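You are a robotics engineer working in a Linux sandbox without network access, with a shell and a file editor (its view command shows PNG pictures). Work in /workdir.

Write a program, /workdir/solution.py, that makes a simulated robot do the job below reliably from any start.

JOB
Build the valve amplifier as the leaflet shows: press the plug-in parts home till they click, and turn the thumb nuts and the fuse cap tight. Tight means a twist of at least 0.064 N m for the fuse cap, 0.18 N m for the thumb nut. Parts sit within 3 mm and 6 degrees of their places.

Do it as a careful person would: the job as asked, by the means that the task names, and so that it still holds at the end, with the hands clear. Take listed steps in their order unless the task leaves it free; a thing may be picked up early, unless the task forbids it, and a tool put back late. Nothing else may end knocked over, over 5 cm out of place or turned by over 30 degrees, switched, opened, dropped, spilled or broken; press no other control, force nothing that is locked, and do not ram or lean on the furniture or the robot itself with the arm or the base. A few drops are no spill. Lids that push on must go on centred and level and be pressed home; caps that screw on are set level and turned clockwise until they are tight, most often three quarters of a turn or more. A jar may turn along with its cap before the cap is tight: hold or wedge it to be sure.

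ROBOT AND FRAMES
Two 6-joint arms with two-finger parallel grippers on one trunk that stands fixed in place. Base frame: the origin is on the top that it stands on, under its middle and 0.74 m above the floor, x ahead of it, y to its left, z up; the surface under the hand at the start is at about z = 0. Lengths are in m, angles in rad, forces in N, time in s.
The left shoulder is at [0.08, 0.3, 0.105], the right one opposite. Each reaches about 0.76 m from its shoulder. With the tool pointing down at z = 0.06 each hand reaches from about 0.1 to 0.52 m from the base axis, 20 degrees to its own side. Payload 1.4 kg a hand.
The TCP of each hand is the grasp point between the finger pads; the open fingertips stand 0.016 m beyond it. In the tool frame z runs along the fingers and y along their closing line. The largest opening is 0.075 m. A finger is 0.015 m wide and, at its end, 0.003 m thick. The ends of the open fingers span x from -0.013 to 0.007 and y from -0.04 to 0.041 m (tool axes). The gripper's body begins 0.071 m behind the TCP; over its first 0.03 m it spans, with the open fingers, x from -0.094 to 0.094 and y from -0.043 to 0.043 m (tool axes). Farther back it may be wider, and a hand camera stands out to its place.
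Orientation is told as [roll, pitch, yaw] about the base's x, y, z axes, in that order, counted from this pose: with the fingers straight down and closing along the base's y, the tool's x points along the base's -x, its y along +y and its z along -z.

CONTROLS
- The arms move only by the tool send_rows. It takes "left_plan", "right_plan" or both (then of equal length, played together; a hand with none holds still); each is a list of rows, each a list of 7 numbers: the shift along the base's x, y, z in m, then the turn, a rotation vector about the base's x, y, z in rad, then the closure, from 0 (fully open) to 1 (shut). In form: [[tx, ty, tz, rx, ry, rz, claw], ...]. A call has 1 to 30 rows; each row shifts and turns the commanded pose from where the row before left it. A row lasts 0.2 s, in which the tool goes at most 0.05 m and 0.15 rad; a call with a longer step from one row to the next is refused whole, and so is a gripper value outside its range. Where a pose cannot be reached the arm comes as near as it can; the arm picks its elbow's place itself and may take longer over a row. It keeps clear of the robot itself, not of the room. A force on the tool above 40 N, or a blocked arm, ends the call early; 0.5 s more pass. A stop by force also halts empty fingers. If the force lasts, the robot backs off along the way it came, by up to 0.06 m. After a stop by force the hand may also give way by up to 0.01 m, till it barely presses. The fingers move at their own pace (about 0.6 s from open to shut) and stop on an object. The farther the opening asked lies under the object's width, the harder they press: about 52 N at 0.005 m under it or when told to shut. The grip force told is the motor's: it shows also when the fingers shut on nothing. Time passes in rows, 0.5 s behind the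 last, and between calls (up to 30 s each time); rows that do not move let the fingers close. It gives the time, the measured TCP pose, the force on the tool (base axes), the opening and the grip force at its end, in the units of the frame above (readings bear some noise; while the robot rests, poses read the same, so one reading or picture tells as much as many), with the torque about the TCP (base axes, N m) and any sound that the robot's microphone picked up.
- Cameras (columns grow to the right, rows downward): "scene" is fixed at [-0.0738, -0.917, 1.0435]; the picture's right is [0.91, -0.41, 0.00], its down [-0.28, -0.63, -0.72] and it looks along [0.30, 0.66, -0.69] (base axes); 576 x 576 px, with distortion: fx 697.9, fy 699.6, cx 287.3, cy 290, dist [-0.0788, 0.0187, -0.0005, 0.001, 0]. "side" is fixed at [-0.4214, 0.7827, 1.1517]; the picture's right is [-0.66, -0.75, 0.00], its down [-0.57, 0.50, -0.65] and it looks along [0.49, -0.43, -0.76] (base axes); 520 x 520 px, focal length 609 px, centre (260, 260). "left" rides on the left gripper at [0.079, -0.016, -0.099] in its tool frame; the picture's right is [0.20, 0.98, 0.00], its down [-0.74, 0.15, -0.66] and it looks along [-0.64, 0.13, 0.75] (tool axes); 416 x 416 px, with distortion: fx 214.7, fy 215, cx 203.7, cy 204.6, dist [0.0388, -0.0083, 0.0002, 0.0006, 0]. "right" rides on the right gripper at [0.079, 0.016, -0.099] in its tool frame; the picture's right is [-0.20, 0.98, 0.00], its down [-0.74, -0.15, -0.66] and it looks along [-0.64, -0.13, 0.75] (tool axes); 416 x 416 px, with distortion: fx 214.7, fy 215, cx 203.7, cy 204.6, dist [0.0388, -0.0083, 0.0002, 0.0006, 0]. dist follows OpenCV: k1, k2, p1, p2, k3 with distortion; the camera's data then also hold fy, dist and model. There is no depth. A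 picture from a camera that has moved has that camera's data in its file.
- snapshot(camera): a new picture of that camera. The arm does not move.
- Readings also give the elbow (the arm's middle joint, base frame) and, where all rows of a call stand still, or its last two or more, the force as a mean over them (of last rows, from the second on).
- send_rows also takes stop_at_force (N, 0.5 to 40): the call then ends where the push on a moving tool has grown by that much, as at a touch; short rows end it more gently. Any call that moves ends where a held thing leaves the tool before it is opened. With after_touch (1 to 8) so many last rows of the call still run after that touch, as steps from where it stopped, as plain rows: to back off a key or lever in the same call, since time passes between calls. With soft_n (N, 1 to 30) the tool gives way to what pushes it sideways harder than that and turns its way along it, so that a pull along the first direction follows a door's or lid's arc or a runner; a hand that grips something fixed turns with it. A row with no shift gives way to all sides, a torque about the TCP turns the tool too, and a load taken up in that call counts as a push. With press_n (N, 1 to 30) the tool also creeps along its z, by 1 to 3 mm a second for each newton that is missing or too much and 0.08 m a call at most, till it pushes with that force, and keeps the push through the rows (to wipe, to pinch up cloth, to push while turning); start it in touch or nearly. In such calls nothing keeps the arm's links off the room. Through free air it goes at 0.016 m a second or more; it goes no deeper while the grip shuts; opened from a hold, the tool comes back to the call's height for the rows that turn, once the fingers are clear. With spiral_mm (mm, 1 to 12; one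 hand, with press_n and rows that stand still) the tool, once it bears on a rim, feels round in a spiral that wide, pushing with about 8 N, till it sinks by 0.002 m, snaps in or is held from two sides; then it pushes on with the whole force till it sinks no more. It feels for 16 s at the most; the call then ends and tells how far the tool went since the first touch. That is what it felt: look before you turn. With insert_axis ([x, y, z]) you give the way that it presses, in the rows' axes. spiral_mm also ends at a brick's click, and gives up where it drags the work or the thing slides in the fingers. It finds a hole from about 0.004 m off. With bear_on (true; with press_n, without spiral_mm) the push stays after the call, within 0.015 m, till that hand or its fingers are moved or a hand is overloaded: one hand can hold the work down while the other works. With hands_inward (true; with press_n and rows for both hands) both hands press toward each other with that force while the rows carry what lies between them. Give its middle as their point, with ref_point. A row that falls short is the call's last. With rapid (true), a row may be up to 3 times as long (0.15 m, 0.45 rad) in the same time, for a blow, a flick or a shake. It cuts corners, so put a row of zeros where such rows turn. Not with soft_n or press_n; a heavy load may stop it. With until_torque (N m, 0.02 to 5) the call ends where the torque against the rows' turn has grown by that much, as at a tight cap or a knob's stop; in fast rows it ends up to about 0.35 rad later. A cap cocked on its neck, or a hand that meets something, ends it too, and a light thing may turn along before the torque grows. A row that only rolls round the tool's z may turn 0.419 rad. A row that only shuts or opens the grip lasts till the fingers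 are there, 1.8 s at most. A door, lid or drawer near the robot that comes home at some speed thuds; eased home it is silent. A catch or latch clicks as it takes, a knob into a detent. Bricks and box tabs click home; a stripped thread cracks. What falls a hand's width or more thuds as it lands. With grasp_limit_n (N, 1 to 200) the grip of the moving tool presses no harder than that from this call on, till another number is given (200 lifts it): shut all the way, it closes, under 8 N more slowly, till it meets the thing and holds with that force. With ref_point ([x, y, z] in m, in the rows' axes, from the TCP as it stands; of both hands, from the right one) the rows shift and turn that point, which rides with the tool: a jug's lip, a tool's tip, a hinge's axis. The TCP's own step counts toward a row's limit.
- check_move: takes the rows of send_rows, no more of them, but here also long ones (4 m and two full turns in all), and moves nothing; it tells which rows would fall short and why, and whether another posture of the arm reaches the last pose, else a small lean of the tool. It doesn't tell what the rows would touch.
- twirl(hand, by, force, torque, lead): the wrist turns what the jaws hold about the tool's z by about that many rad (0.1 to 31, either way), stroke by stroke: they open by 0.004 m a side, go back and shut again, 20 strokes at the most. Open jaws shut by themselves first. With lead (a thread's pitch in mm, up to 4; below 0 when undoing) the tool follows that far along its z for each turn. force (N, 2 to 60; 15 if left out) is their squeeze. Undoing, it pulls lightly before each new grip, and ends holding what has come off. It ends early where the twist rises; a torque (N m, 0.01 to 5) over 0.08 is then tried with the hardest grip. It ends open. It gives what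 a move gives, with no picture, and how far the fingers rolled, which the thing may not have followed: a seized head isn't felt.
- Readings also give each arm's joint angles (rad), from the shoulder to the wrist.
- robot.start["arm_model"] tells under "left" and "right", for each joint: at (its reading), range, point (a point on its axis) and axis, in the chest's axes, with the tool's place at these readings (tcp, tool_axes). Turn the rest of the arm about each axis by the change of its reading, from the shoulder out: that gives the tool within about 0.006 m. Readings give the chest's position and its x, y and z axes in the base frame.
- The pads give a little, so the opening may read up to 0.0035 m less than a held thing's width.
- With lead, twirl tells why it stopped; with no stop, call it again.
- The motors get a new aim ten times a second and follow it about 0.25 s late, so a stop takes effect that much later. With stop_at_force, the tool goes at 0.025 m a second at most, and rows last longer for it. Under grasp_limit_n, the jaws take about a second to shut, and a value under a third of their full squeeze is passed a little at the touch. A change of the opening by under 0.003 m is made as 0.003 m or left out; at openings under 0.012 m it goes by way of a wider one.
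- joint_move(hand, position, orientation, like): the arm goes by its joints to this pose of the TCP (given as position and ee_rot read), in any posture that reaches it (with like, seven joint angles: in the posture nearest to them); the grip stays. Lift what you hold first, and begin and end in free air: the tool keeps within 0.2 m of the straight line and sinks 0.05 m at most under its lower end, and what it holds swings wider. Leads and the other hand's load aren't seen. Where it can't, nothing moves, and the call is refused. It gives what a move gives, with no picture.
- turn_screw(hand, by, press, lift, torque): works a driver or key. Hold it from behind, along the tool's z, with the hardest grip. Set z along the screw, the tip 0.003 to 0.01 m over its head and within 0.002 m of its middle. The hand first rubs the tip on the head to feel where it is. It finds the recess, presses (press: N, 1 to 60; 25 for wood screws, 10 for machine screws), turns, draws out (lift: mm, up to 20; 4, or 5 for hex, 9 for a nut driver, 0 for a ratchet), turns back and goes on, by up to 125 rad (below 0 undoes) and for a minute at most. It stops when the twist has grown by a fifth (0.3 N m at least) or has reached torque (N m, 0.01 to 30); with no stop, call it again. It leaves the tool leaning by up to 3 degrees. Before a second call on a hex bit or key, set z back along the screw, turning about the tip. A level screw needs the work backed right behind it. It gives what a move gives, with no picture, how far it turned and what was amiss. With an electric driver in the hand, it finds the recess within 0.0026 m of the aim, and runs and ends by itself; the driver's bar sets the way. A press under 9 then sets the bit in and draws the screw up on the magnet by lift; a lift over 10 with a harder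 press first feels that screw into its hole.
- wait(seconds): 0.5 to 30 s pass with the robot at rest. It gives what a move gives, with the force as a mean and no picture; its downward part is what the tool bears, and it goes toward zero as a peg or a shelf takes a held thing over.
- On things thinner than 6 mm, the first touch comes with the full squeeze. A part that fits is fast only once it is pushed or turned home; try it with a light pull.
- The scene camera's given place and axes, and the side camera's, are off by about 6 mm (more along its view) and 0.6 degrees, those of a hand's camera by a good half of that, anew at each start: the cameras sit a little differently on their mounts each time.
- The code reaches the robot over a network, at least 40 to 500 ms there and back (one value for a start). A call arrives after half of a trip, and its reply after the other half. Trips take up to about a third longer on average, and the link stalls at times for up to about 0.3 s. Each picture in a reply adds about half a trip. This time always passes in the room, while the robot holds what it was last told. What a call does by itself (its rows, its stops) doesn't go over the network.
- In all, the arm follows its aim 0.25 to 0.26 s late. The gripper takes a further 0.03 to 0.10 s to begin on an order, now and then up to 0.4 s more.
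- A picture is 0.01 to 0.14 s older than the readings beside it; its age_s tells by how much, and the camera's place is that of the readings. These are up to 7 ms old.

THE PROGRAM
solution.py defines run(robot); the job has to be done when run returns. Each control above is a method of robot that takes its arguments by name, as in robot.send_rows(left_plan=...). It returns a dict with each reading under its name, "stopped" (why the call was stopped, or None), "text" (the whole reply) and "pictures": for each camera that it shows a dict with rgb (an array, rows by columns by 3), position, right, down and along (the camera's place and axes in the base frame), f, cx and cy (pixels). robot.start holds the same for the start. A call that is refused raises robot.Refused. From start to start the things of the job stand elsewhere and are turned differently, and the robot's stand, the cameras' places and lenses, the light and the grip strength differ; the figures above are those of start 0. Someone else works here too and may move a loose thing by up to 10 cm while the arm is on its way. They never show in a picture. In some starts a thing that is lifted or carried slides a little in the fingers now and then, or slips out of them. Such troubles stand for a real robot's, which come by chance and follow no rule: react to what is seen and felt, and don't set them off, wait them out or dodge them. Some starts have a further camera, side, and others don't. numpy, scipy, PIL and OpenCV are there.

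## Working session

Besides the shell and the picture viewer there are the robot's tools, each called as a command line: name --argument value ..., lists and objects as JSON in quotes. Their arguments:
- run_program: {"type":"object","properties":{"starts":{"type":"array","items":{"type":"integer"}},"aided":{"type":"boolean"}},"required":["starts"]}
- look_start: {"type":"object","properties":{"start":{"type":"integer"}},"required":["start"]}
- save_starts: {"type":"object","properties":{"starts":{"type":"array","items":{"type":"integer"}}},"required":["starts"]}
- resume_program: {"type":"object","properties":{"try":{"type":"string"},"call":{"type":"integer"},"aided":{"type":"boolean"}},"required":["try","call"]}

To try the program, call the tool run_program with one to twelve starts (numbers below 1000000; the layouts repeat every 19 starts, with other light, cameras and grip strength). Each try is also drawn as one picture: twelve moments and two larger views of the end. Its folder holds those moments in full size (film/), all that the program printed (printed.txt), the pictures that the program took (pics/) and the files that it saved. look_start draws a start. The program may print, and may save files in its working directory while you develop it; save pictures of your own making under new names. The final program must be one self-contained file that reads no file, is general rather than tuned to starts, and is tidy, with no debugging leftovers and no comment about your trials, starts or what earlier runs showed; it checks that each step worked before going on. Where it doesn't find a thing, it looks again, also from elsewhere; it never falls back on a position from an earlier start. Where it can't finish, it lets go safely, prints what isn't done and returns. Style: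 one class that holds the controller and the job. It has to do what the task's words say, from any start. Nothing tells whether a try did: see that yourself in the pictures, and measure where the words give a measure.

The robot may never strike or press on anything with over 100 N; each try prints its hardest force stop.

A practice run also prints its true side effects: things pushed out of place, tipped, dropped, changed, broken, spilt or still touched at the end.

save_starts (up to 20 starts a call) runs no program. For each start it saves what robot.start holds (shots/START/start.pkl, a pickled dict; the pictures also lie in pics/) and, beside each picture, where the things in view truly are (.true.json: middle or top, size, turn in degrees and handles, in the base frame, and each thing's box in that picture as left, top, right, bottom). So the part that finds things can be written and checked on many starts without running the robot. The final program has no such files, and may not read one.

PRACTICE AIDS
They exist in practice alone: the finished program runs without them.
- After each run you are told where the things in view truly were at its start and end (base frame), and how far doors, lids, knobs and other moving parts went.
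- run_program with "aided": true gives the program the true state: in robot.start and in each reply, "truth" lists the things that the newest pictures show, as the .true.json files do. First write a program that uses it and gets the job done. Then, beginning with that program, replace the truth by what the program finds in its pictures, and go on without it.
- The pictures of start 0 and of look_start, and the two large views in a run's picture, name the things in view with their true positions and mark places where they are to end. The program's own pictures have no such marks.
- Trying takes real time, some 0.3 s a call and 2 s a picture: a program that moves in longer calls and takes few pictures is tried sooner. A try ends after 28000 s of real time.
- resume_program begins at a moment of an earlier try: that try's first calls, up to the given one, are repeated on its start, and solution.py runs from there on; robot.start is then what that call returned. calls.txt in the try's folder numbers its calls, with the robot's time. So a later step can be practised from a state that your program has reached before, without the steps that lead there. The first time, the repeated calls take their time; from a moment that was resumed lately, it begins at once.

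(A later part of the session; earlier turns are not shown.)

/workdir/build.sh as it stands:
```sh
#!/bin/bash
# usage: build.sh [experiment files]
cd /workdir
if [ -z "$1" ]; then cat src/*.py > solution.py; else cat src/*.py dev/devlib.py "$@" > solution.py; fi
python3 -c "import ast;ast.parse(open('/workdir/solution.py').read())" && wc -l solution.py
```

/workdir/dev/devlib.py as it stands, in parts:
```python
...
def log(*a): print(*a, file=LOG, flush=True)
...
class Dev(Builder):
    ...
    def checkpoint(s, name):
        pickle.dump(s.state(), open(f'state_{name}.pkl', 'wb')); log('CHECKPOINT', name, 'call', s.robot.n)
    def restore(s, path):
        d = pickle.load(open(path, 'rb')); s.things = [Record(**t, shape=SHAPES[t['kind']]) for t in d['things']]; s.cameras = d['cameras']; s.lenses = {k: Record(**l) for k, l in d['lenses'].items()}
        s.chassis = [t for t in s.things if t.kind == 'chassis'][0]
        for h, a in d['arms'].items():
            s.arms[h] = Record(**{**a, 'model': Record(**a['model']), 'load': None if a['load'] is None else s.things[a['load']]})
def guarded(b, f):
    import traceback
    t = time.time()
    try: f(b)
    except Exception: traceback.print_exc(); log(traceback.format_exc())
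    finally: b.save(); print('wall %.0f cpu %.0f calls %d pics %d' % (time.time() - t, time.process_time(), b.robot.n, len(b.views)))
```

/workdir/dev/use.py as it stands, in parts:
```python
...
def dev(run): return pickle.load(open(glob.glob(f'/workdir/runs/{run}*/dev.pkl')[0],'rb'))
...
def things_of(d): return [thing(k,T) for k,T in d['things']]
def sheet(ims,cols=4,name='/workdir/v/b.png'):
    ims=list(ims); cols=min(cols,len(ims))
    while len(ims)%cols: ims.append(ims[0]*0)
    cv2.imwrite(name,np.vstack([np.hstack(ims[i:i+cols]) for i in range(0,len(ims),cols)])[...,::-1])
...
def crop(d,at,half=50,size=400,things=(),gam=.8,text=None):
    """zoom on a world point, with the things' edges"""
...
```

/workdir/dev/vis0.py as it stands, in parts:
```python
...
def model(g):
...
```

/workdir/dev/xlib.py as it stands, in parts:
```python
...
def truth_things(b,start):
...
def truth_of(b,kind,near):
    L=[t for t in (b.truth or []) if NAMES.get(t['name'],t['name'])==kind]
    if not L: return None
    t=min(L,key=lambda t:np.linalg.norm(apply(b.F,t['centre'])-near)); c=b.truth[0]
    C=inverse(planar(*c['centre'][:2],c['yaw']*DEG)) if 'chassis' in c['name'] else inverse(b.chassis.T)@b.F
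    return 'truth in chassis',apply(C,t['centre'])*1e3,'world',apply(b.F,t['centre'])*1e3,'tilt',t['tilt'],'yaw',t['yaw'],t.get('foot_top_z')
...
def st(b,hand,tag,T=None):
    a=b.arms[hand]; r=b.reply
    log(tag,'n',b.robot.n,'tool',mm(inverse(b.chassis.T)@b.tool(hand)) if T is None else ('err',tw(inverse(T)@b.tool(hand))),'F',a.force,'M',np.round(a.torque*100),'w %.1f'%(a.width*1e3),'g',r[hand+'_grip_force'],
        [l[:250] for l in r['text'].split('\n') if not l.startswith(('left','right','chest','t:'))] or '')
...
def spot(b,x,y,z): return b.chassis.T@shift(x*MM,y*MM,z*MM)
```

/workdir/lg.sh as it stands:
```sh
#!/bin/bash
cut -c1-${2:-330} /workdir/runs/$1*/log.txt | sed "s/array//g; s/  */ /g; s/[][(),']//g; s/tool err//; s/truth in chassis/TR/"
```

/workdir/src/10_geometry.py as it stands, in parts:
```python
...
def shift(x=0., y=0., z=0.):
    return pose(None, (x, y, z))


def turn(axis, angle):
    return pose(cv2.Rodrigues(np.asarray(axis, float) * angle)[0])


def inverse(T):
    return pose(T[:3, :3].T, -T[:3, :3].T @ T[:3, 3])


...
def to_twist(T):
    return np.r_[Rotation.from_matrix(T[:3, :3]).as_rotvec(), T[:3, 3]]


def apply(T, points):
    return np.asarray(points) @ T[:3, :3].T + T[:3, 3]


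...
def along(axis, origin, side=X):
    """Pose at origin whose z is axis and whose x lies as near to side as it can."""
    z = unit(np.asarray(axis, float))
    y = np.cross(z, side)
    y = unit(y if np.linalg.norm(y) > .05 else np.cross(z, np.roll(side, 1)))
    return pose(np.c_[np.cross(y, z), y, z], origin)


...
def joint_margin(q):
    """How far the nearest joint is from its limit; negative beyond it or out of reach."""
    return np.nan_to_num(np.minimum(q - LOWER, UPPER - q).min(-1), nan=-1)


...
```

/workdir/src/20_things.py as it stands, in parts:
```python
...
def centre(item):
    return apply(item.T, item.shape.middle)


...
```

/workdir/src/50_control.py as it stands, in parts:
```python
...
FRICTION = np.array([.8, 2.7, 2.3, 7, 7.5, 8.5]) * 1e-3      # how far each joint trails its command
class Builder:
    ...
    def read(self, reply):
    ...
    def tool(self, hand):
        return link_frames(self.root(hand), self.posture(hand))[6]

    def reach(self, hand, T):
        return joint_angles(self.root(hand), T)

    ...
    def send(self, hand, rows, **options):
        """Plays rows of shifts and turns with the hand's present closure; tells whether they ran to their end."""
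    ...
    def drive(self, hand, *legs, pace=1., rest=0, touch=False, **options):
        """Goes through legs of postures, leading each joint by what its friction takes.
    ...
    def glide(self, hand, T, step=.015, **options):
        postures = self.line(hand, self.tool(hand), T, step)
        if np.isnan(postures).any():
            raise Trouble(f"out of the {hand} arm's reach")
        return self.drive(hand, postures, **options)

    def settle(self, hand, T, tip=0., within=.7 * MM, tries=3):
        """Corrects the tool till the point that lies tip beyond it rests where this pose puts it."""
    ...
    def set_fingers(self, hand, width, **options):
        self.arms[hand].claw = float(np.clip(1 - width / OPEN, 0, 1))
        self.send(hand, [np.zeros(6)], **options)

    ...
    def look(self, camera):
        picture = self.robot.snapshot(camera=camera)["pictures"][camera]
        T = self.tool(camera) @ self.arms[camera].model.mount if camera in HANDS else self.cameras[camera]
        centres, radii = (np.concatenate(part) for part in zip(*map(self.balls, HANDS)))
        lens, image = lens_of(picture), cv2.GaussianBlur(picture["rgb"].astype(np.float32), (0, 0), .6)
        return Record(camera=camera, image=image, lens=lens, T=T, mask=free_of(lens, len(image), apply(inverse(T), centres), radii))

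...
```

```bash
cd /workdir; cat src/50_control.py
```

```text
class Trouble(Exception):
    """A step that did not work."""


PARKED = {hand: np.array([.5 * SIDE[hand], -.35, 1.55, 1.2, 0, 0]) for hand in HANDS}
FRICTION = np.array([.8, 2.7, 2.3, 7, 7.5, 8.5]) * 1e-3      # how far each joint trails its command


class Builder:
    """The controller of both arms, and the job."""

    def __init__(self, robot):
        self.robot = robot
        self.random = np.random.default_rng(0)
        self.things = [thing("room", np.eye(4))]
        self.cameras = {name: given_pose(picture) for name, picture in robot.start["pictures"].items() if name not in HANDS}
        self.lenses = {name: lens_of(picture) for name, picture in robot.start["pictures"].items()}
        self.arms = {hand: Record(model=arm_model(hand, np.zeros(24)), trim=np.eye(4), motor=None, way=np.zeros(6),
                                  claw=0., load=None, grip=None) for hand in HANDS}
        self.read(robot.start)
        for arm in self.arms.values():
            arm.aim = arm.motor

    # ------------------------------------------------------------ the state of the arms

    def read(self, reply):
        for hand, arm in self.arms.items():
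            j, s = reply[hand + "_joint angles"], -SIDE[hand]
            motor = np.array([s * j[0], j[1], j[3], j[4], s * (np.pi / 2 - j[5]), s * j[6]])
            R = Rotation.from_euler("xyz", reply[hand + "_ee_rot"]).as_matrix()
            from_pose = joint_angles(pose(None, ROOT[hand]), pose(R @ DOWN[:3, :3], reply[hand + "_position"]))
            if (abs(from_pose - motor) < .02).all():
                motor = (motor + from_pose) / 2
            if arm.motor is not None:
                arm.way = np.where(abs(motor - arm.motor) > .003, np.sign(motor - arm.motor), arm.way)
            arm.motor, arm.width = motor, reply[hand + "_width"]
            arm.force, arm.torque = np.array(reply[hand + "_contact_force"]), np.array(reply[hand + "_ft_torque"])
            if arm.load:
                arm.load.T = self.tool(hand) @ arm.grip
        return reply

    def posture(self, hand):
        arm = self.arms[hand]
        return true_angles(arm.model, arm.motor, arm.way)

    def root(self, hand):
        return self.arms[hand].trim @ self.arms[hand].model.root

    def tool(self, hand):
        return link_frames(self.root(hand), self.posture(hand))[6]

    def reach(self, hand, T):
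        return joint_angles(self.root(hand), T)

    def balls(self, hand, q=None, width=None, load=None):
        q = self.posture(hand) if q is None else q
        return robot_balls(hand, link_frames(self.root(hand), q), self.arms[hand].width if width is None else width, load)

    def load_balls(self, item, grip):
        if item is None:
            return None
        balls = balls_of(item)
        return np.c_[apply(grip, balls[:, :3]), balls[:, 3]]

    def surroundings(self, skip=()):
        """The solids that stand about, without the loads and the things to skip."""
        skip = [id(item) for item in list(skip) + [arm.load for arm in self.arms.values()]]
        return solids_of([item for item in self.things if id(item) not in skip])

    def clearance(self, hand, postures, solids, width=None, load=None, other=None):
        """Least distance from the mat, the solids, itself and the balls of the other arm; -1 out of reach."""
        postures = np.asarray(postures)
        valid = joint_margin(postures - self.arms[hand].model.zero) > 0
        gap = np.full(postures.shape[:-1], -1.)
        if valid.any():
            centres, radii = self.balls(hand, postures[valid], width, load)
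            moving, sizes, links = centres[:, 3:], radii[3:], len(LINK_BALLS)
            least = np.minimum(gap_to_solids(moving, sizes, solids), moving[..., 2] - sizes).min(1)
            own = np.linalg.norm(centres[:, links:, None] - centres[:, None, :12], axis=-1) - radii[links:, None] - radii[:12]
            least = np.minimum(least, own.min((1, 2)))
            if other is not None:
                apart = cdist(moving.reshape(-1, 3), other[0]) - other[1]
                least = np.minimum(least, (apart.min(1).reshape(len(moving), -1) - sizes).min(1))
            gap[valid] = least
        return gap

    # ------------------------------------------------------------ moving

    def send(self, hand, rows, **options):
        """Plays rows of shifts and turns with the hand's present closure; tells whether they ran to their end."""
        rows = [[float(v) for v in row] + [float(self.arms[hand].claw)] for row in rows]
        for first in range(0, len(rows), 30):
            self.reply = self.read(self.robot.send_rows(**{hand + "_plan": rows[first:first + 30]}, **options))
            if self.reply["stopped"]:
                return False
        return True

    def drive(self, hand, *legs, pace=1., rest=0, touch=False, **options):
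        """Goes through legs of postures, leading each joint by what its friction takes.

        In free air the command is then known from where the arm got to; in touch it is kept as it was given.
        """
        arm = self.arms[hand]
        aim, way, rows = arm.aim, arm.way, []
        at = true_angles(arm.model, aim - way * FRICTION, way)
        for leg in legs:
            aims = [aim]
            for q in leg:
                moves = abs(q - at) > FRICTION / 3
                way, at = np.where(moves, np.sign(q - at), way), np.where(moves, q, at)
                aims.append(motor_angles(arm.model, at, way) + way * FRICTION)
            aim, rows = aims[-1], rows + rows_along(hand, aims, pace)
        done = self.send(hand, rows + [np.zeros(6)] * rest, **options)
        if not done:
            arm.aim = arm.motor
        else:
            arm.way, arm.aim = way, aim if touch else arm.motor + way * FRICTION
        return done

    def travel(self, hand, goal, margin=.012, rest=0):
        """Goes round everything to a posture."""
        arm, other = self.arms[hand], self.arms[OTHER[hand]]
        solids, load = self.surroundings(), self.load_balls(arm.load, arm.grip)
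        balls = self.balls(OTHER[hand], load=self.load_balls(other.load, other.grip))
        start, width = self.posture(hand), max(arm.width, OPEN * (1 - arm.claw))
        ends = self.clearance(hand, [start, goal], solids, width, load, balls)

        def free(postures):
            away = np.linalg.norm((postures[:, None] - [start, goal]) * LEVERS, axis=-1)
            needed = np.minimum(margin, (ends - .002 + .1 * away).min(1))
            return self.clearance(hand, postures, solids, width, load, balls) > needed

        way = find_way(free, start, goal, self.random)
        if way is None:
            raise Trouble(f"no free way for the {hand} arm")
        if not self.drive(hand, *[[q] for q in way[1:]], rest=rest):
            raise Trouble(f"the {hand} arm was stopped: {self.reply['stopped']}")

    def line(self, hand, start, end, step=.015):
        """Postures that take the tool straight from one pose to another."""
        motion = to_twist(inverse(start) @ end)
        count = int(max(np.linalg.norm(motion[3:]) / step, np.linalg.norm(motion[:3]) / .14)) + 1
        return self.reach(hand, np.array([start @ from_twist(motion * k / count) for k in range(1, count + 1)]))

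    def glide(self, hand, T, step=.015, **options):
        postures = self.line(hand, self.tool(hand), T, step)
        if np.isnan(postures).any():
            raise Trouble(f"out of the {hand} arm's reach")
        return self.drive(hand, postures, **options)

    def settle(self, hand, T, tip=0., within=.7 * MM, tries=3):
        """Corrects the tool till the point that lies tip beyond it rests where this pose puts it."""
        for _ in range(tries):
            q, now = self.posture(hand), self.tool(hand)
            point, error = apply(now, tip * Z), apply(T, tip * Z) - apply(now, tip * Z)
            if np.linalg.norm(to_twist(inverse(now) @ T)[:3]) > 1.2 * DEG or np.linalg.norm(error) > 5 * MM:
                self.glide(hand, T, rest=1)
            elif np.linalg.norm(error) > within:
                axes, points = joint_lines(link_frames(self.root(hand), q))
                q[:3] += np.linalg.solve(np.cross(axes, point - points)[:3].T, error)
                self.drive(hand, [q], rest=1)

    def set_fingers(self, hand, width, **options):
        self.arms[hand].claw = float(np.clip(1 - width / OPEN, 0, 1))
        self.send(hand, [np.zeros(6)], **options)

    # ------------------------------------------------------------ looking

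    def look(self, camera):
        picture = self.robot.snapshot(camera=camera)["pictures"][camera]
        T = self.tool(camera) @ self.arms[camera].model.mount if camera in HANDS else self.cameras[camera]
        centres, radii = (np.concatenate(part) for part in zip(*map(self.balls, HANDS)))
        lens, image = lens_of(picture), cv2.GaussianBlur(picture["rgb"].astype(np.float32), (0, 0), .6)
        return Record(camera=camera, image=image, lens=lens, T=T, mask=free_of(lens, len(image), apply(inverse(T), centres), radii))

    def about(self, item):
        """The things that may show beside this one."""
        return [other for other in self.things if other is not item and other.kind != "room"]

    def lookouts(self, hand, lowest, count=5000):
        """Postures drawn by chance that keep the hand above a height, and its camera's poses there."""
        q = self.random.uniform([-2, -.7, .7, .2, -.9, -1.9], [2, 1.1, 2.3, 1.4, .9, 1.9], (count, 6))
        frames = link_frames(self.root(hand), q)
        cameras = frames[:, 6] @ self.arms[hand].model.mount
        good = (frames[:, 6, 2, 3] > lowest) & (cameras[:, 2, 3] > lowest + .02) & (frames[:, 6, 2, 2] < -.2)
        good &= (frames[:, 6, 0, 3] > .02) & (frames[:, 6, 0, 3] < .48)
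        return q[good], cameras[good]

    def in_sight(self, hand, cameras, points):
        """Points in the frames of these camera poses, and whether they show beyond the fingers."""
        local = (points - cameras[:, None, :3, 3]) @ cameras[:, :3, :3]
        u, v = np.moveaxis(local[..., :2] / np.maximum(local[..., 2:], 1e-3), -1, 0)
        return local, (abs(u) < .85) & (v > -.85) & ((v < -.15) | ((u > -.25) & (u < .15) & (v < .3)))

    def find_chassis(self):
        """Finds the chassis roughly in the fixed cameras."""
        for swing in (1, 3, 0):
            for hand in HANDS:
                self.drive(hand, [PARKED[hand] * [swing, 1, 1, 1, 1, 1]])
            for camera in self.cameras:
                view = self.look(camera)
                fits = [fit_edges(thing("chassis", T), [view], [], T, [.01, .01, .1, .03, .03, .005], (8, 5, 3, 2, 2))
                        for T in chassis_guesses(view)]
                best = max(fits, key=lambda fit: fit.share * fit.count)
                if best.share > .55 and best.count > 300:
                    self.chassis = thing("chassis", planar(*best.T[:2, 3], math.atan2(best.T[1, 0], best.T[0, 0])))
                    self.things.append(self.chassis)
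                    return
        raise Trouble("the chassis is not to be seen")

    def calibrate(self, count=10):
        """Learns how each arm truly stands, and where the chassis is, from views of it in many postures."""
        guess, sights = self.chassis.T, []
        values, _, covariance = fit_models(sights, guess, np.zeros(51))
        marks = plane_grid((-.15, -.1), (.16, .11), .05, PLATE * MM).reshape(-1, 3)
        for hand in HANDS:
            for _ in range(2 * count):
                seen = sum(sight.hand == hand for sight in sights)
                if seen == count:
                    break
                self.travel(hand, self.best_lookout(hand, apply(self.chassis.T, marks), values, covariance, seen),
                            .035 if seen < 3 else .02, rest=2)
                view, arm = self.look(hand), self.arms[hand]
                J = camera_slopes(hand, values, arm.motor, arm.way, self.chassis.T)[1]
                doubt = J @ covariance @ J.T
                T = self.chassis.T
                if np.trace(doubt[:3, :3]) > .015 ** 2:
                    T = search_edges(view, self.chassis, [], view.T, 1.5 * doubt, self.random)
                fit = fit_edges(thing("chassis", T), [view], [], view.T, [.05] * 3 + [.02] * 3, (12, 8, 5, 3, 2, 2))
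                if fit.share > .55 and fit.count > 150:
                    sights.append(Record(hand=hand, motor=arm.motor, way=arm.way, T=inverse(fit.T) @ view.T,
                                         weight=view_weight(fit.told * 100 / fit.count)))
                    values, self.chassis.T, covariance = fit_models(sights, guess, values)
                    for name, own in zip(HANDS, values[:48].reshape(2, 24)):
                        self.arms[name].model = arm_model(name, own)
            else:
                raise Trouble(f"the {hand} camera does not make out the chassis")
            self.travel(hand, PARKED[hand], .02)

    def best_lookout(self, hand, marks, values, covariance, seen):
        """A clear posture not far off whose view of the marks would tell much about the arm."""
        postures, cameras = self.lookouts(hand, .19 if seen < 3 else .155, 20000)
        local, shown = self.in_sight(hand, cameras, marks)
        worth = (shown / np.linalg.norm(local, axis=-1)).sum(1) * (shown.mean(1) > (.7 if seen < 2 else .4))
        some = self.random.permutation(np.argsort(-worth)[:150])[:80]
        some = some[self.clearance(hand, postures[some], self.surroundings(), other=self.balls(OTHER[hand])) > .04]
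        gains = []
        for k in some:
            points = local[k][shown[k]]
            g = np.vstack([np.c_[np.tile(axis, (len(points), 1)), -points[:, :2] @ axis / points[:, 2]] / points[:, 2:]
                           for axis in np.eye(2)]) * self.lenses[hand].f[0]
            slopes = np.c_[np.cross(np.vstack([points, points]), g), g]
            J = camera_slopes(hand, values, postures[k], 0, self.chassis.T)[1]
            gain = np.linalg.slogdet(np.eye(6) + view_weight(slopes.T @ slopes) @ J @ covariance @ J.T)[1]
            gains.append(gain - 2 * np.linalg.norm((postures[k] - self.posture(hand)) * LEVERS))
        if not gains:
            raise Trouble(f"the {hand} camera cannot get a view of the chassis")
        return postures[some[int(np.argmax(gains))]]
```

```bash
cd /workdir; cat dev/devlib.py dev/xlib.py dev/x4.py dev/use.py
```

```text
# ======== development only
import pickle, time, json
np.set_printoptions(precision=1, suppress=True, linewidth=200)
class Spy:
    def __init__(s, robot):
        s._r = robot; s.start = robot.start; s.calls = []; s.n = 0; s.last = robot.start; s.f = open('calls_log.txt', 'w')
    def __getattr__(s, name):
        f = getattr(s._r, name)
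        def g(**kw):
            o = f(**kw); s.n += 1; s.last = o
            opts = {k: (v if not k.endswith('_plan') else len(v)) for k, v in kw.items()}
            extra = [l for l in o.get('text', '').split('\n') if not l.startswith(('left', 'right', 'chest', 't:'))]
            print(s.n, 't=%s' % o.get('t'), name, opts, o.get('stopped'), extra if name != 'snapshot' else '', file=s.f, flush=True)
            return o
        return g
LOG = open('log.txt', 'w')
def log(*a): print(*a, file=LOG, flush=True)
def mm(T): return (np.asarray(T)[:3, 3] * 1e3).round(1)
def tw(T): d = to_twist(T); return np.r_[d[:3] / DEG, d[3:] * 1e3].round(1)
class Dev(Builder):
    def __init__(s, robot):
        s.views = []; s.lags = []; s.truth = robot.start.get('truth'); s.tag = ''
        super().__init__(Spy(robot))
    def look(s, camera):
        v = super().look(camera); o = s.robot.last; s.truth = o.get('truth')
        s.views.append(dict(tag=s.tag, n=s.robot.n, camera=camera, rgb=o['pictures'][camera]['rgb'], lens=vars(v.lens), T=v.T, mask=np.packbits(v.mask), truth=s.truth,
                            arms={h: dict(motor=a.motor, way=a.way, width=a.width, tool=s.tool(h), grip=a.grip, load=a.load and a.load.kind, mount=a.model.mount) for h, a in s.arms.items()},
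                            things=[(t.kind, t.T) for t in s.things]))
        return v
    def drive(s, hand, *legs, **kw):
        a = s.arms[hand]; m0, w0 = a.motor, a.way; r = super().drive(hand, *legs, **kw)
        s.lags.append(dict(hand=hand, m0=m0, w0=w0, m1=a.motor, w1=a.way, done=r, n=s.robot.n, err=legs[-1][-1] - s.posture(hand), load=a.load and a.load.kind, F=a.force, M=a.torque, kw=kw)); return r
    def save(s):
        pickle.dump(dict(views=s.views, lags=s.lags), open('dev.pkl', 'wb'))
    def state(s):
        return dict(arms={h: {**vars(a), 'model': vars(a.model), 'load': [id(t) for t in s.things].index(id(a.load)) if a.load else None} for h, a in s.arms.items()},
                    things=[{k: v for k, v in vars(t).items() if k != 'shape'} for t in s.things], cameras=s.cameras, lenses={k: vars(l) for k, l in s.lenses.items()})
    def checkpoint(s, name):
        pickle.dump(s.state(), open(f'state_{name}.pkl', 'wb')); log('CHECKPOINT', name, 'call', s.robot.n)
    def restore(s, path):
        d = pickle.load(open(path, 'rb')); s.things = [Record(**t, shape=SHAPES[t['kind']]) for t in d['things']]; s.cameras = d['cameras']; s.lenses = {k: Record(**l) for k, l in d['lenses'].items()}
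        s.chassis = [t for t in s.things if t.kind == 'chassis'][0]
        for h, a in d['arms'].items():
            s.arms[h] = Record(**{**a, 'model': Record(**a['model']), 'load': None if a['load'] is None else s.things[a['load']]})
def guarded(b, f):
    import traceback
    t = time.time()
    try: f(b)
    except Exception: traceback.print_exc(); log(traceback.format_exc())
    finally: b.save(); print('wall %.0f cpu %.0f calls %d pics %d' % (time.time() - t, time.process_time(), b.robot.n, len(b.views)))
NAMES={'ceramic fuse':'fuse','output transformer':'transformer','valve guard':'guard','rectifier valve':'rectifier','screening can':'can','fluted knob':'knob','thumb nut':'nut'}
def truth_things(b,start):
    tr=json.load(open(f'/workdir/shots/{start}/pics/000_scene.true.json'))['things']; c=tr[0]
    F=b.chassis.T@inverse(planar(*c['centre'][:2],c['yaw']*DEG)); b.F=F; out=[]
    for t in tr[1:]:
        k=NAMES.get(t['name'],t['name']); s=SHAPES[k]
        T=pose(None,t['centre'])@turn(Z,t['yaw']*DEG)
        if t['tilt']>45: T=T@turn(Y,np.pi/2)
        out.append(thing(k,F@T@shift(*-s.middle)))
    return out
def truth_of(b,kind,near):
    L=[t for t in (b.truth or []) if NAMES.get(t['name'],t['name'])==kind]
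    if not L: return None
    t=min(L,key=lambda t:np.linalg.norm(apply(b.F,t['centre'])-near)); c=b.truth[0]
    C=inverse(planar(*c['centre'][:2],c['yaw']*DEG)) if 'chassis' in c['name'] else inverse(b.chassis.T)@b.F
    return 'truth in chassis',apply(C,t['centre'])*1e3,'world',apply(b.F,t['centre'])*1e3,'tilt',t['tilt'],'yaw',t['yaw'],t.get('foot_top_z')
def rolls(T,h,n=24,tilts=(0,)):
    return np.array([T@turn(Z,a)@shift(z=h)@turn(Y,t*DEG)@DOWN for t in tilts for a in np.arange(n)*2*np.pi/n])
def choose(b,hand,poses,lift,width,skip,rollpref=0):
    steps=np.array([[shift(z=z)@T for z in np.linspace(.005,lift,4)] for T in poses]); q=b.reach(hand,steps)
    gap=b.clearance(hand,q,b.surroundings(skip),width,None,b.balls(OTHER[hand])).min(1)
    sc=np.minimum(gap,.012)+.004*np.minimum(joint_margin(q).min(1),.2)-.001*abs(np.nan_to_num(q[:,0,5])-rollpref)
    k=int(np.argmax(sc))
    if gap[k]<.001: raise Trouble('no grasp')
    return poses[k]
def st(b,hand,tag,T=None):
    a=b.arms[hand]; r=b.reply
    log(tag,'n',b.robot.n,'tool',mm(inverse(b.chassis.T)@b.tool(hand)) if T is None else ('err',tw(inverse(T)@b.tool(hand))),'F',a.force,'M',np.round(a.torque*100),'w %.1f'%(a.width*1e3),'g',r[hand+'_grip_force'],
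        [l[:250] for l in r['text'].split('\n') if not l.startswith(('left','right','chest','t:'))] or '')
def pick_up(b,hand,it,h,force,lift=.06,w=None):
    b.tag='pick '+it.kind; w=w or min(OPEN,2*it.shape.half[0]+.025)
    G=choose(b,hand,rolls(it.T,h),lift,w,[it]); b.arms[hand].claw=1-w/OPEN
    b.travel(hand,b.reach(hand,shift(z=lift)@G),rest=2); v=b.look(hand)
    f=fit_edges(it,[v],b.about(it),it.T,[0,0,0,.005,.005,.001],(10,6,3,2)); log('fit',it.kind,tw(f.motion),'%.2f'%f.share,f.count)
    G=f.T@inverse(it.T)@G; it.T=f.T
    b.glide(hand,G,rest=1); st(b,hand,'at',G); b.settle(hand,G); st(b,hand,'settled',G); b.look(hand)
    b.set_fingers(hand,0,grasp_limit_n=force); st(b,hand,'shut',G); a=b.arms[hand]; a.load=it; a.grip=inverse(b.tool(hand))@it.T; log('grip',tw(a.grip@inverse(DOWN@shift(z=-h))))
    a.grip=DOWN@shift(z=-h); b.glide(hand,shift(z=lift)@G,rest=2); st(b,hand,'lifted'); in_hand(b,hand)
    if b.reply['stopped']: raise Trouble('lost')
def in_hand(b,hand,v=None):
    a=b.arms[hand]; v=v or b.look(hand); T=b.tool(hand)
    f=fit_edges(a.load,[v],b.about(a.load),T,[.01,.03,0,.002,.001,.001],(8,5,3,2)); log('in hand',tw(f.motion),'%.2f'%f.share,f.count,'model',apply(inverse(b.chassis.T),centre(a.load))*1e3,'world',centre(a.load)*1e3,truth_of(b,a.load.kind,centre(a.load)))
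    return f
def sight(b,hand):
    v=b.look(hand); f=fit_edges(b.chassis,[v],b.about(b.chassis),v.T,[.01]*3+[.002]*3,(5,3,2,2)); a=b.arms[hand]
    M=b.chassis.T@inverse(f.T); T=b.tool(hand); log('sight',tw(inverse(T)@M@T),'%.2f'%f.share,f.count); a.trim=M@a.trim; v.T=M@v.T; b.read(b.reply); return v
def hover(b,hand,S,up,rollpref=0):
    a=b.arms[hand]; it=a.load; b.tag='place '+it.kind; h=a.grip[2,3]
    G=choose(b,hand,rolls(S,h),up,a.width+.012,[it],rollpref); b.travel(hand,b.reach(hand,shift(z=up+.008)@G)); b.glide(hand,shift(z=up)@G,rest=2)
    in_hand(b,hand,sight(b,hand)); b.settle(hand,shift(z=up)@G); st(b,hand,'hover',shift(z=up)@G); return G
def let_go(b,hand,up=.035):
    a=b.arms[hand]; it=a.load; b.set_fingers(hand,min(OPEN,a.width+.014)); a.load=None; st(b,hand,'opened')
    T=shift(z=up)@b.tool(hand); b.glide(hand,T,rest=2); st(b,hand,'away',T); b.look(hand); log(truth_of(b,it.kind,centre(it))); a.trim=np.eye(4)
def find(b,kind,k=0): return [t for t in b.things if t.kind==kind][k]
def spot(b,x,y,z): return b.chassis.T@shift(x*MM,y*MM,z*MM)
def sweep(b,h,G,a0,a1,z0,z1,**kw):
    n=int(abs(a1-a0)/.15)+1
    P=np.array([shift(z=z0+(z1-z0)*k/n)@G@turn(Z,a0+(a1-a0)*k/n) for k in range(1,n+1)]); q=b.reach(h,P); assert (joint_margin(q-b.arms[h].model.zero)>0).all(),q
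    r=b.drive(h,q,**kw); return r
def job(b):
    b.restore('/workdir/runs/009_start16/state_nut.pkl'); truth_things(b,16); h='right'; a=b.arms[h]; it=a.load; b.reply=b.robot.start
    a.aim=a.motor+a.way*FRICTION
    G=spot(b,118.4,75.6,95)@shift(z=.019); G[:3,:3]=b.tool(h)[:3,:3]; G=along(-Z,G[:3,3],G[:3,0]); log(a.motor)
    b.set_fingers(h,0,grasp_limit_n=200); G=shift(.001,0,0)@G
    b.glide(h,shift(z=.012)@G,rest=1); b.settle(h,shift(z=.012)@G); st(b,h,'over',G); b.look(h); log(truth_of(b,'nut',centre(it))[1::2])
    for z in (8,5,3):
        b.glide(h,shift(z=z*MM)@G,pace=.3,touch=True,rest=1); st(b,h,f'down {z}',G)
    b.look(h); log(truth_of(b,'nut',centre(it))[1::2]); z=.003; ang=0
    for k in range(12):
        ok=sweep(b,h,G,0,2.4,z,z-.0005,touch=True,until_torque=.15,rest=1); st(b,h,'turn',G)
        b.look(h); log(truth_of(b,'nut',centre(it))[1::2])
        if not ok or abs(a.width-.025)>.003: break
        b.set_fingers(h,.034); z=b.tool(h)[2,3]-G[2,3]; sweep(b,h,G,2.4,0,z,z,pace=2,rapid=True,rest=1); b.settle(h,shift(z=z)@G); b.set_fingers(h,0); z-=.001
    b.checkpoint('tight')
    b.set_fingers(h,.034); z=b.tool(h)[2,3]-G[2,3]; ang=to_twist(inverse(G)@b.tool(h))[2]; sweep(b,h,G,ang,0,z,z,rest=1); ang=0; b.settle(h,shift(z=z)@G); b.set_fingers(h,0); st(b,h,'shut',G)
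    for k in range(10):
        sweep(b,h,G,ang,ang+.06,z,z,touch=True,rest=2); ang+=.06; st(b,h,'more',G)
    b.look(h); log(truth_of(b,'nut',centre(it))[1::2])
def run(robot): guarded(Dev(robot), job)
import sys,time,pickle,json,glob
exec(''.join(open(f).read() for f in sorted(glob.glob('/workdir/src/*.py'))))
np.set_printoptions(precision=1, suppress=True, linewidth=200)
def mm(T): return (np.asarray(T)[:3, 3] * 1e3).round(1)
def tw(T): d = to_twist(T); return np.r_[d[:3] / DEG, d[3:] * 1e3].round(1)
def dev(run): return pickle.load(open(glob.glob(f'/workdir/runs/{run}*/dev.pkl')[0],'rb'))
def view_of(d):
    n=len(d['rgb']); return Record(camera=d['camera'],image=cv2.GaussianBlur(d['rgb'].astype(np.float32),(0,0),.6),lens=Record(**d['lens']),T=d['T'],mask=np.unpackbits(d['mask']).reshape(n,n))
def things_of(d): return [thing(k,T) for k,T in d['things']]
def sheet(ims,cols=4,name='/workdir/v/b.png'):
    ims=list(ims); cols=min(cols,len(ims))
    while len(ims)%cols: ims.append(ims[0]*0)
    cv2.imwrite(name,np.vstack([np.hstack(ims[i:i+cols]) for i in range(0,len(ims),cols)])[...,::-1])
def lab(im,t):
    im=np.ascontiguousarray(im); cv2.putText(im,str(t),(4,16),0,.5,(255,255,0),1); return im
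def crop(d,at,half=50,size=400,things=(),gam=.8,text=None):
    """zoom on a world point, with the things' edges"""
    v=view_of(d); c=project(v.lens,apply(inverse(v.T),at)) if len(at)==3 else np.array(at,float); k=size/2/half
    M=np.array([[k,0,size/2-k*c[0]],[0,k,size/2-k*c[1]]]); im=cv2.warpAffine((255*(d['rgb']/255.)**gam).astype(np.uint8),M,(size,size),flags=cv2.INTER_CUBIC)
    for t in things:
        e=expected_edges(v,t,[o for o in things if o is not t])
        if e:
            for p in e.pixels@M[:,:2].T+M[:,2]: cv2.circle(im,(int(round(p[0])),int(round(p[1]))),1,(0,255,0),-1)
    return lab(im,text if text is not None else f"{d['n']} {d['tag']}")
```

```bash
cd /workdir; cat dev/x3.py; echo ------; cat dev/x5.py; ls runs; ./lg.sh 012 260 | tail -30; cat runs/012*/calls_log.txt | cut -c1-400 | tail -20
```

```text
def taus(b,h):
    a=b.arms[h]; f=link_frames(pose(None,ROOT[h]),a.motor); ax,pt=joint_lines(f); return (ax*(np.cross(f[6,:3,3]-pt,a.force)+a.torque)).sum(1)
def job(b):
    b.restore('/workdir/runs/006_start16/state_cal.pkl'); b.things+=truth_things(b,16); h='right'; a=b.arms[h]
    b.things.append(thing('leaflet',shift(.58,-.07,0)@turn(Y,.4)))
    it=find(b,'transformer',1); pick_up(b,h,it,.023,40); G=hover(b,h,spot(b,118.4,75.6,53),.060); b.checkpoint('hov')
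    for z in (47,40,20,3,-1):
        T=shift(z=z*MM)@G; b.glide(h,T,step=.01,rest=1); st(b,h,f'down {z}',T)
        if b.tool(h)[2,3]-T[2,3]>.004: return
    let_go(b,h); b.checkpoint('tr')
    it=find(b,'nut',0); pick_up(b,h,it,.019,20); G=hover(b,h,spot(b,118.4,75.6,95),.018,-1.); b.checkpoint('nut')
    for z in (11,8,6):
        T=shift(z=z*MM)@G; b.glide(h,T,step=.003,rest=1); st(b,h,f'down {z}',T)
    b.look(h)
    for k in range(2):
        b.reply=b.read(b.robot.twirl(hand=h,by=9.,lead=1.5,torque=.25)); st(b,h,'twirl',G); log(b.arms[h].motor); b.look(h); log(truth_of(b,'nut',centre(it)))
def run(robot): guarded(Dev(robot), job)
------
def job(b):
    rng=np.random.default_rng(1)
    for h in HANDS:
        b.drive(h,[PARKED[h]]); s=SIDE[h]
        for r,z in ((.2,.16),(.28,.15),(.35,.14),(.42,.14)):
            T0=pose(None,ROOT[h]*[1,1,0])@turn(Z,s*.9)@shift(r,0,z)@turn(Z,rng.uniform(-1.5,1.5))@turn(Y,-.1)@DOWN
            q=b.reach(h,T0)
            if joint_margin(q)<0: continue
            b.drive(h,[q],rest=1)
            for k in range(12):
                d=rng.normal(size=3)*[.008,.008,.008]; d[2]=-abs(d[2])*1.5 if k%2 else 0
                b.glide(h,shift(*d)@T0,rest=1)
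        b.drive(h,[PARKED[h]])
def run(robot): guarded(Dev(robot), job)
002_start2
003_start9
004_start18
005_start16
005_start17
005_start18
006_start16
006_start17
006_start2
006_start5
007_start16
008_start16
009_start16
010_start16
011_start16
011_start18
012_start16
013_start16
 0.4 0.4 1.3 1.4 -0. -1.2
over n 3   0.1 -0.3 0.3 -1.6 0.3 -11.8 F 6.2 3.3 1.3 M -1. 0. -1. w 24.7 g 16.0 
118. 74. 115.  391.  -189.3 115.  0 15.0
spiral n 5   2.  1.6 0.3 -3.7 0.6 0.7 F -3.9 -5.4 6.6 M  14. -10. 5. w 25.0 g 17.4 the right tool went since the first touch: -0.0001 -0.0002 -0.0025
21.299999999999983
118. 75. 107.  392.  -189.3 107.  0 14.0
turn n 7   3.6 -4.4 92.6 -1.4 -0.4 2.5 F -5.3 -2.7 -0.9 M -4. 10. -4. w 25.0 g 17.7 stopped in row 14 right hand: the torque grew by the amount asked; the commanded pose is now the measured one
118. 75. 107.  392.  -189.3 107.  0 -80.0
CHECKPOINT tight call 8
shut n 14  -0.3 0.4 0.3 1.6 0.2 1.7 F 5.6 2.7 5.4 M 4. 7. 3. w 25.0 g 15.9 
more n 15   0.2 0.4 3.5 0.8 -0.5 2.2 F 2.9 2.4 4.3 M  2. 15. 3. w 25.0 g 15.7 
more n 16  -0.2 0.5 7.  0.5 0.1 2.3 F -3.7 -2.2 0.2 M  3. -6. 8. w 25.0 g 15.7 
more n 17  -0.1 0.5 10.6 1.1 -0.  2.4 F -6.1 -2.4 0.1 M  -2. -18. 8. w 25.0 g 16.8 
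more n 18  -0.  0.4 13.7 0.9 -0.1 1.9 F 4.2 3.9 4.1 M -5. 3. 5. w 25.0 g 16.9 
more n 19  -0.1 0.5 17.3 0.9 -0.1 1.8 F 5.3 2.8 3.9 M 0. 2. 3. w 25.0 g 15.7 
more n 20   0.  0.5 20.5 0.6 0.4 1.8 F 8. 2.9 5.  M  5. 23. 2. w 25.0 g 16.3 
more n 21   0.  0.5 24.  0.5 0.3 2.  F 7. 4. 4.6 M  6. 18. 2. w 25.0 g 15.7 
118. 75. 107.  392.  -189.3 107.  0 -103.0
shut n 26  -0.  0.7 -0.1 -0.2 -0.2 2.9 F -0.3 -0.2 -0.4 M  -1. -24. -5. w 24.5 g 53.9 
more n 27   0.1 -0.  3.4 0.5 -0.3 2.5 F -4.3 -1.8 0.3 M -17. -2. 6. w 24.5 g 54.3 
more n 28   0.  -0.2 6.6 0.8 0.5 2.6 F -5.9 -3.3 0.7 M -22. 14. 8. w 24.5 g 53.6 
more n 29   0.1 -0.3 9.4 0.5 0.5 2.7 F -4.9 -2.9 1.1 M -9. 35. 9. w 24.5 g 54.3 
more n 30   0.1 -0.2 13.2 0.3 0.7 2.7 F -5.6 -3.5 -1.2 M -6. 25. 8. w 24.5 g 53.8 
more n 31   0.2 -0.2 16.6 -0.2 0.4 2.6 F -6.7 -3.3 -0.1 M 0. 6. 8. w 24.5 g 54.0 
more n 32   0.1 -0.3 20.1 0.  0.7 2.3 F -2.4 -1.9 -0.2 M -6. 4. 10. w 24.5 g 54.4 
more n 33   0.1 -0.3 23.5 0.  0.5 2.8 F -7.9 -4.1 -0.5 M -1. 5. 9. w 24.5 g 54.2 
118. 75. 107.  392.  -189.3 107.  0 -126.0
15 t=177.8 send_rows {'right_plan': 4} None []
16 t=179.7 send_rows {'right_plan': 4} None []
17 t=181.7 send_rows {'right_plan': 4} None []
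18 t=184.1 send_rows {'right_plan': 4} None []
19 t=186.3 send_rows {'right_plan': 4} None []
20 t=188.2 send_rows {'right_plan': 4} None []
21 t=190.2 send_rows {'right_plan': 4} None []
22 t=None snapshot {'camera': 'right'} None 
23 t=192.1 send_rows {'right_plan': 1} None []
24 t=193.9 send_rows {'right_plan': 6} None []
25 t=194.9 send_rows {'right_plan': 2} None []
26 t=195.9 send_rows {'right_plan': 1, 'grasp_limit_n': 200} None []
27 t=197.2 send_rows {'right_plan': 4} None []
28 t=198.6 send_rows {'right_plan': 4} None []
29 t=200.0 send_rows {'right_plan': 4} None []
30 t=201.4 send_rows {'right_plan': 4} None []
31 t=202.8 send_rows {'right_plan': 4} None []
32 t=204.2 send_rows {'right_plan': 4} None []
33 t=205.6 send_rows {'right_plan': 4} None []
34 t=None snapshot {'camera': 'right'} None 
```

View /workdir/start0/pics/000_scene.png

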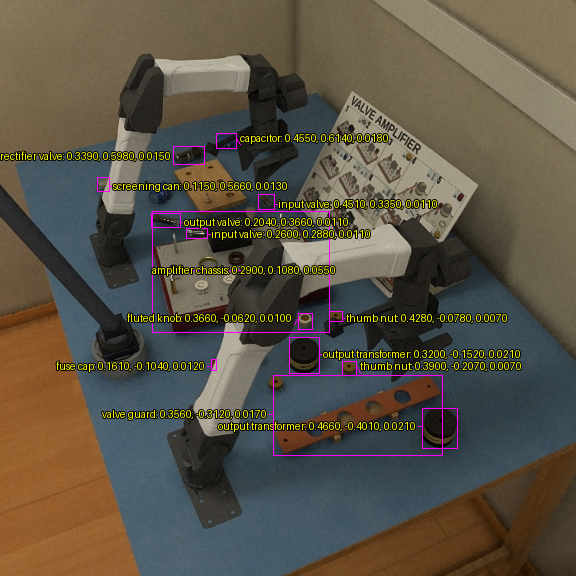

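View /workdir/start0/pics/000_side.png

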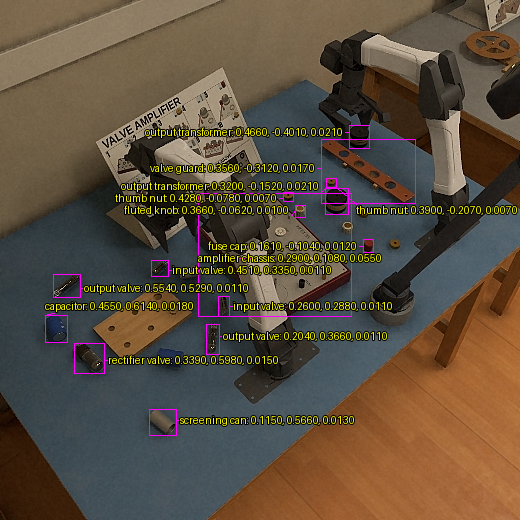

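```bash
cd /workdir; cat > dev/x6.py <<'EOF'
def sweep(b,h,G,a0,a1,z0,z1,**kw):
    n=int(abs(a1-a0)/.15)+1
    P=np.array([shift(z=z0+(z1-z0)*k/n)@G@turn(Z,a0+(a1-a0)*k/n) for k in range(1,n+1)]); q=b.reach(h,P); assert (joint_margin(q-b.arms[h].model.zero)>0).all(),q
    r=b.drive(h,q,**kw); return r
def tr(b,h,it): b.look(h); t=truth_of(b,it.kind,centre(it)); log('   ',t and (t[1],t[5],t[7],t[8]))
def job(b):
    b.restore('/workdir/runs/009_start16/state_nut.pkl'); truth_things(b,16); h='right'; a=b.arms[h]; it=a.load; b.reply=b.robot.start
    a.aim=a.motor+a.way*FRICTION
    G=spot(b,118.4,75.6,95)@shift(z=.019); G[:3,:3]=b.tool(h)[:3,:3]; G=along(-Z,G[:3,3],G[:3,0]); log(a.motor)
    b.set_fingers(h,0,grasp_limit_n=200)
    b.glide(h,shift(z=.014)@G,rest=1); b.settle(h,shift(z=.014)@G); st(b,h,'over',G); tr(b,h,it)
    b.send(h,[np.zeros(6)]*3,press_n=8,spiral_mm=4); st(b,h,'spiral',G); tr(b,h,it)
    z=b.tool(h)[2,3]-G[2,3]
    b.set_fingers(h,.034); a.aim=a.motor; b.glide(h,shift(z=z+.004)@G,rest=1); b.glide(h,shift(z=z)@G,rest=1); b.settle(h,shift(z=z)@G); st(b,h,'regrip',G); tr(b,h,it)
    b.checkpoint('on')
    for k in range(22):
        b.set_fingers(h,0,grasp_limit_n=16)
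        ok=sweep(b,h,G,0,2.4,z,z-.001,touch=True,rest=2); st(b,h,'turn',G); tr(b,h,it)
        if not ok or abs(a.width-.025)>.003 or a.torque[2]>.22: break
        b.set_fingers(h,.034); z=max(b.tool(h)[2,3]-G[2,3]-.0003,-.001); sweep(b,h,G,2.4,0,z,z,pace=2,rapid=True,rest=1); b.settle(h,shift(z=z)@G)
    b.checkpoint('tight')
    b.set_fingers(h,.034); ang=to_twist(inverse(G)@b.tool(h))[2]; sweep(b,h,G,ang,0,z,z,rest=1); ang=0; b.settle(h,shift(z=z)@G)
    for f in (6,10,16,25,35,200):
        b.set_fingers(h,0,grasp_limit_n=f)
        sweep(b,h,G,ang,ang+.3,z,z,touch=True,rest=3); ang+=.3; st(b,h,f'more {f}',G); tr(b,h,it)
def run(robot): guarded(Dev(robot), job)
EOF
./build.sh dev/xlib.py dev/x6.py
```

```text
1051 solution.py
```

resume_program --try "009_start16" --call 84 --aided true

```text
start 16: the program ran to its end; ended at 202 s after 38 calls; force stops 0; side effects: kit chassis is still touched; picture: runs/014_start16/film.png
truly, at the start (base frame, m): amplifier chassis middle [0.32, -0.07, 0.055], turned -90.0 degrees; output transformer middle [0.49, -0.052, 0.021], turned 141.0 degrees; output transformer middle [0.357, -0.348, 0.021], turned -149.0 degrees; valve guard middle [0.299, -0.487, 0.017], turned -2.0 degrees; rectifier valve middle [0.563, 0.187, 0.015], turned 36.0 degrees; fuse cap middle [0.473, -0.336, 0.012], turned -5.0 degrees; input valve middle [0.286, 0.122, 0.011], turned -26.0 degrees; output valve middle [0.506, 0.06, 0.011], turned -174.0 degrees; screening can middle [0.085, 0.066, 0.013], turned 81.0 degrees; capacitor middle [0.547, 0.323, 0.018], turned 151.0 degrees; fluted knob middle [0.46, -0.554, 0.01], turned 18.0 degrees; thumb nut middle [0.436, -0.41, 0.007], turned -96.0 degrees; thumb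 nut middle [0.529, -0.34, 0.007], turned 152.0 degrees; input valve middle [0.443, 0.329, 0.011], turned 43.0 degrees; output valve middle [0.163, 0.283, 0.011], turned 133.0 degrees; screening can middle [0.255, 0.249, 0.013], turned -44.0 degrees
truly, at the end (base frame, m): 
wall 65 cpu 1 calls 38 pics 10
```

```bash
cd /workdir; ./lg.sh 014 260
```

```text
 0.4 0.4 1.3 1.4 -0. -1.2
over n 5   0.2 -0.3 0.3 -0.3 1.1 -13.8 F 6.3 3.9 0.9 M -4. 7. -2. w 24.5 g 53.5 
 120. 74. 117. 0 15.0 0.11 0.124
spiral n 7   1.6 1.5 1.2 -1.2 2.2 -8.1 F -3. -3.8 5.7 M 5. 7. 6. w 24.5 g 53.8 the right tool went since the first touch: 0.0001 -0.0003 0.0001
 121. 73. 113. 3 14.0 0.105 0.121
regrip n 14   0.1 0.  0.4 -0.5 -0.2 -8.6 F  2.7 0.2 -0.3 M 2. 5. 5. w 34.3 g 0.1 
 135. 82. 107. 90 -28.0 0.091 0.123
CHECKPOINT on call 15
turn n 17   -0.  0.  137.1 1.6 1.4 -9.  F 6.7 0.9 5.9 M  8. -4. 6. w 0.0 g 0.1 
 137. 79. 107. 90 -20.0 0.091 0.122
CHECKPOINT tight call 18
more 6 n 22   0.4 0.2 14.2 -0.4 -0.3 -9.2 F -4.4 -1.4 -1.2 M  1. 0. -8. w 0.0 g 28.0 stopped in row 4 right hand: the held thing left the tool; the commanded pose is now the measured one
 None
more 10 n 25   0.2 0.5 33.9 2.  -0.7 -9.1 F -7.8 -2.3 -1.9 M -2. -3. 3. w 0.0 g 28.2 
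 None
more 16 n 28  -0.1 0.7 51.1 2.2 0.3 -8.9 F -7.2 -3.2 -2.4 M -4. -6. 7. w 0.0 g 27.6 
 None
more 25 n 31   0.1 0.7 68.2 2.  0.5 -8.9 F -8.2 -3.2 -1.5 M  3. -3. 5. w 0.0 g 27.7 
 None
more 35 n 34   0.  0.5 85.4 1.9 1.2 -9.2 F 7.8 1.6 4.7 M 3. 3. 9. w 0.0 g 28.2 
 None
more 200 n 37   -0.4 0.3 102.5 1.8 0.8 -9.1 F 6. 1.6 2.8 M 7. 4. 6. w 0.0 g 28.2 
 None
```

```bash
cd /workdir; head -8 runs/014*/calls_log.txt | cut -c1-250; cat > /tmp/a.py <<'EOF'
exec(open('/workdir/dev/use.py').read())
D=dev('014')['views']; E=dev('012')['views']
ims=[]
for d in D[:2]+E[1:2]:
    T=d['arms']['right']['tool']
    ims.append(crop(d,apply(T,[0,0,.015]),60,500))
for d in D[:2]+E[1:2]:
    T=d['arms']['right']['tool']
    ims.append(crop(d,apply(T,[0,0,.015]),60,500,things=things_of(d)[1:]))
sheet(ims,3)
EOF
python3 /tmp/a.py
```

```text
1 t=141.0 send_rows {'right_plan': 1, 'grasp_limit_n': 200} None []
2 t=142.0 send_rows {'right_plan': 2} None []
3 t=143.0 send_rows {'right_plan': 2} None []
4 t=144.0 send_rows {'right_plan': 2} None []
5 t=145.0 send_rows {'right_plan': 2} None []
6 t=None snapshot {'camera': 'right'} None 
7 t=162.7 send_rows {'right_plan': 3, 'press_n': 8, 'spiral_mm': 4} None ['the right tool went since the first touch: [0.0001, -0.0003, 0.0001]']
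8 t=None snapshot {'camera': 'right'} None 
```

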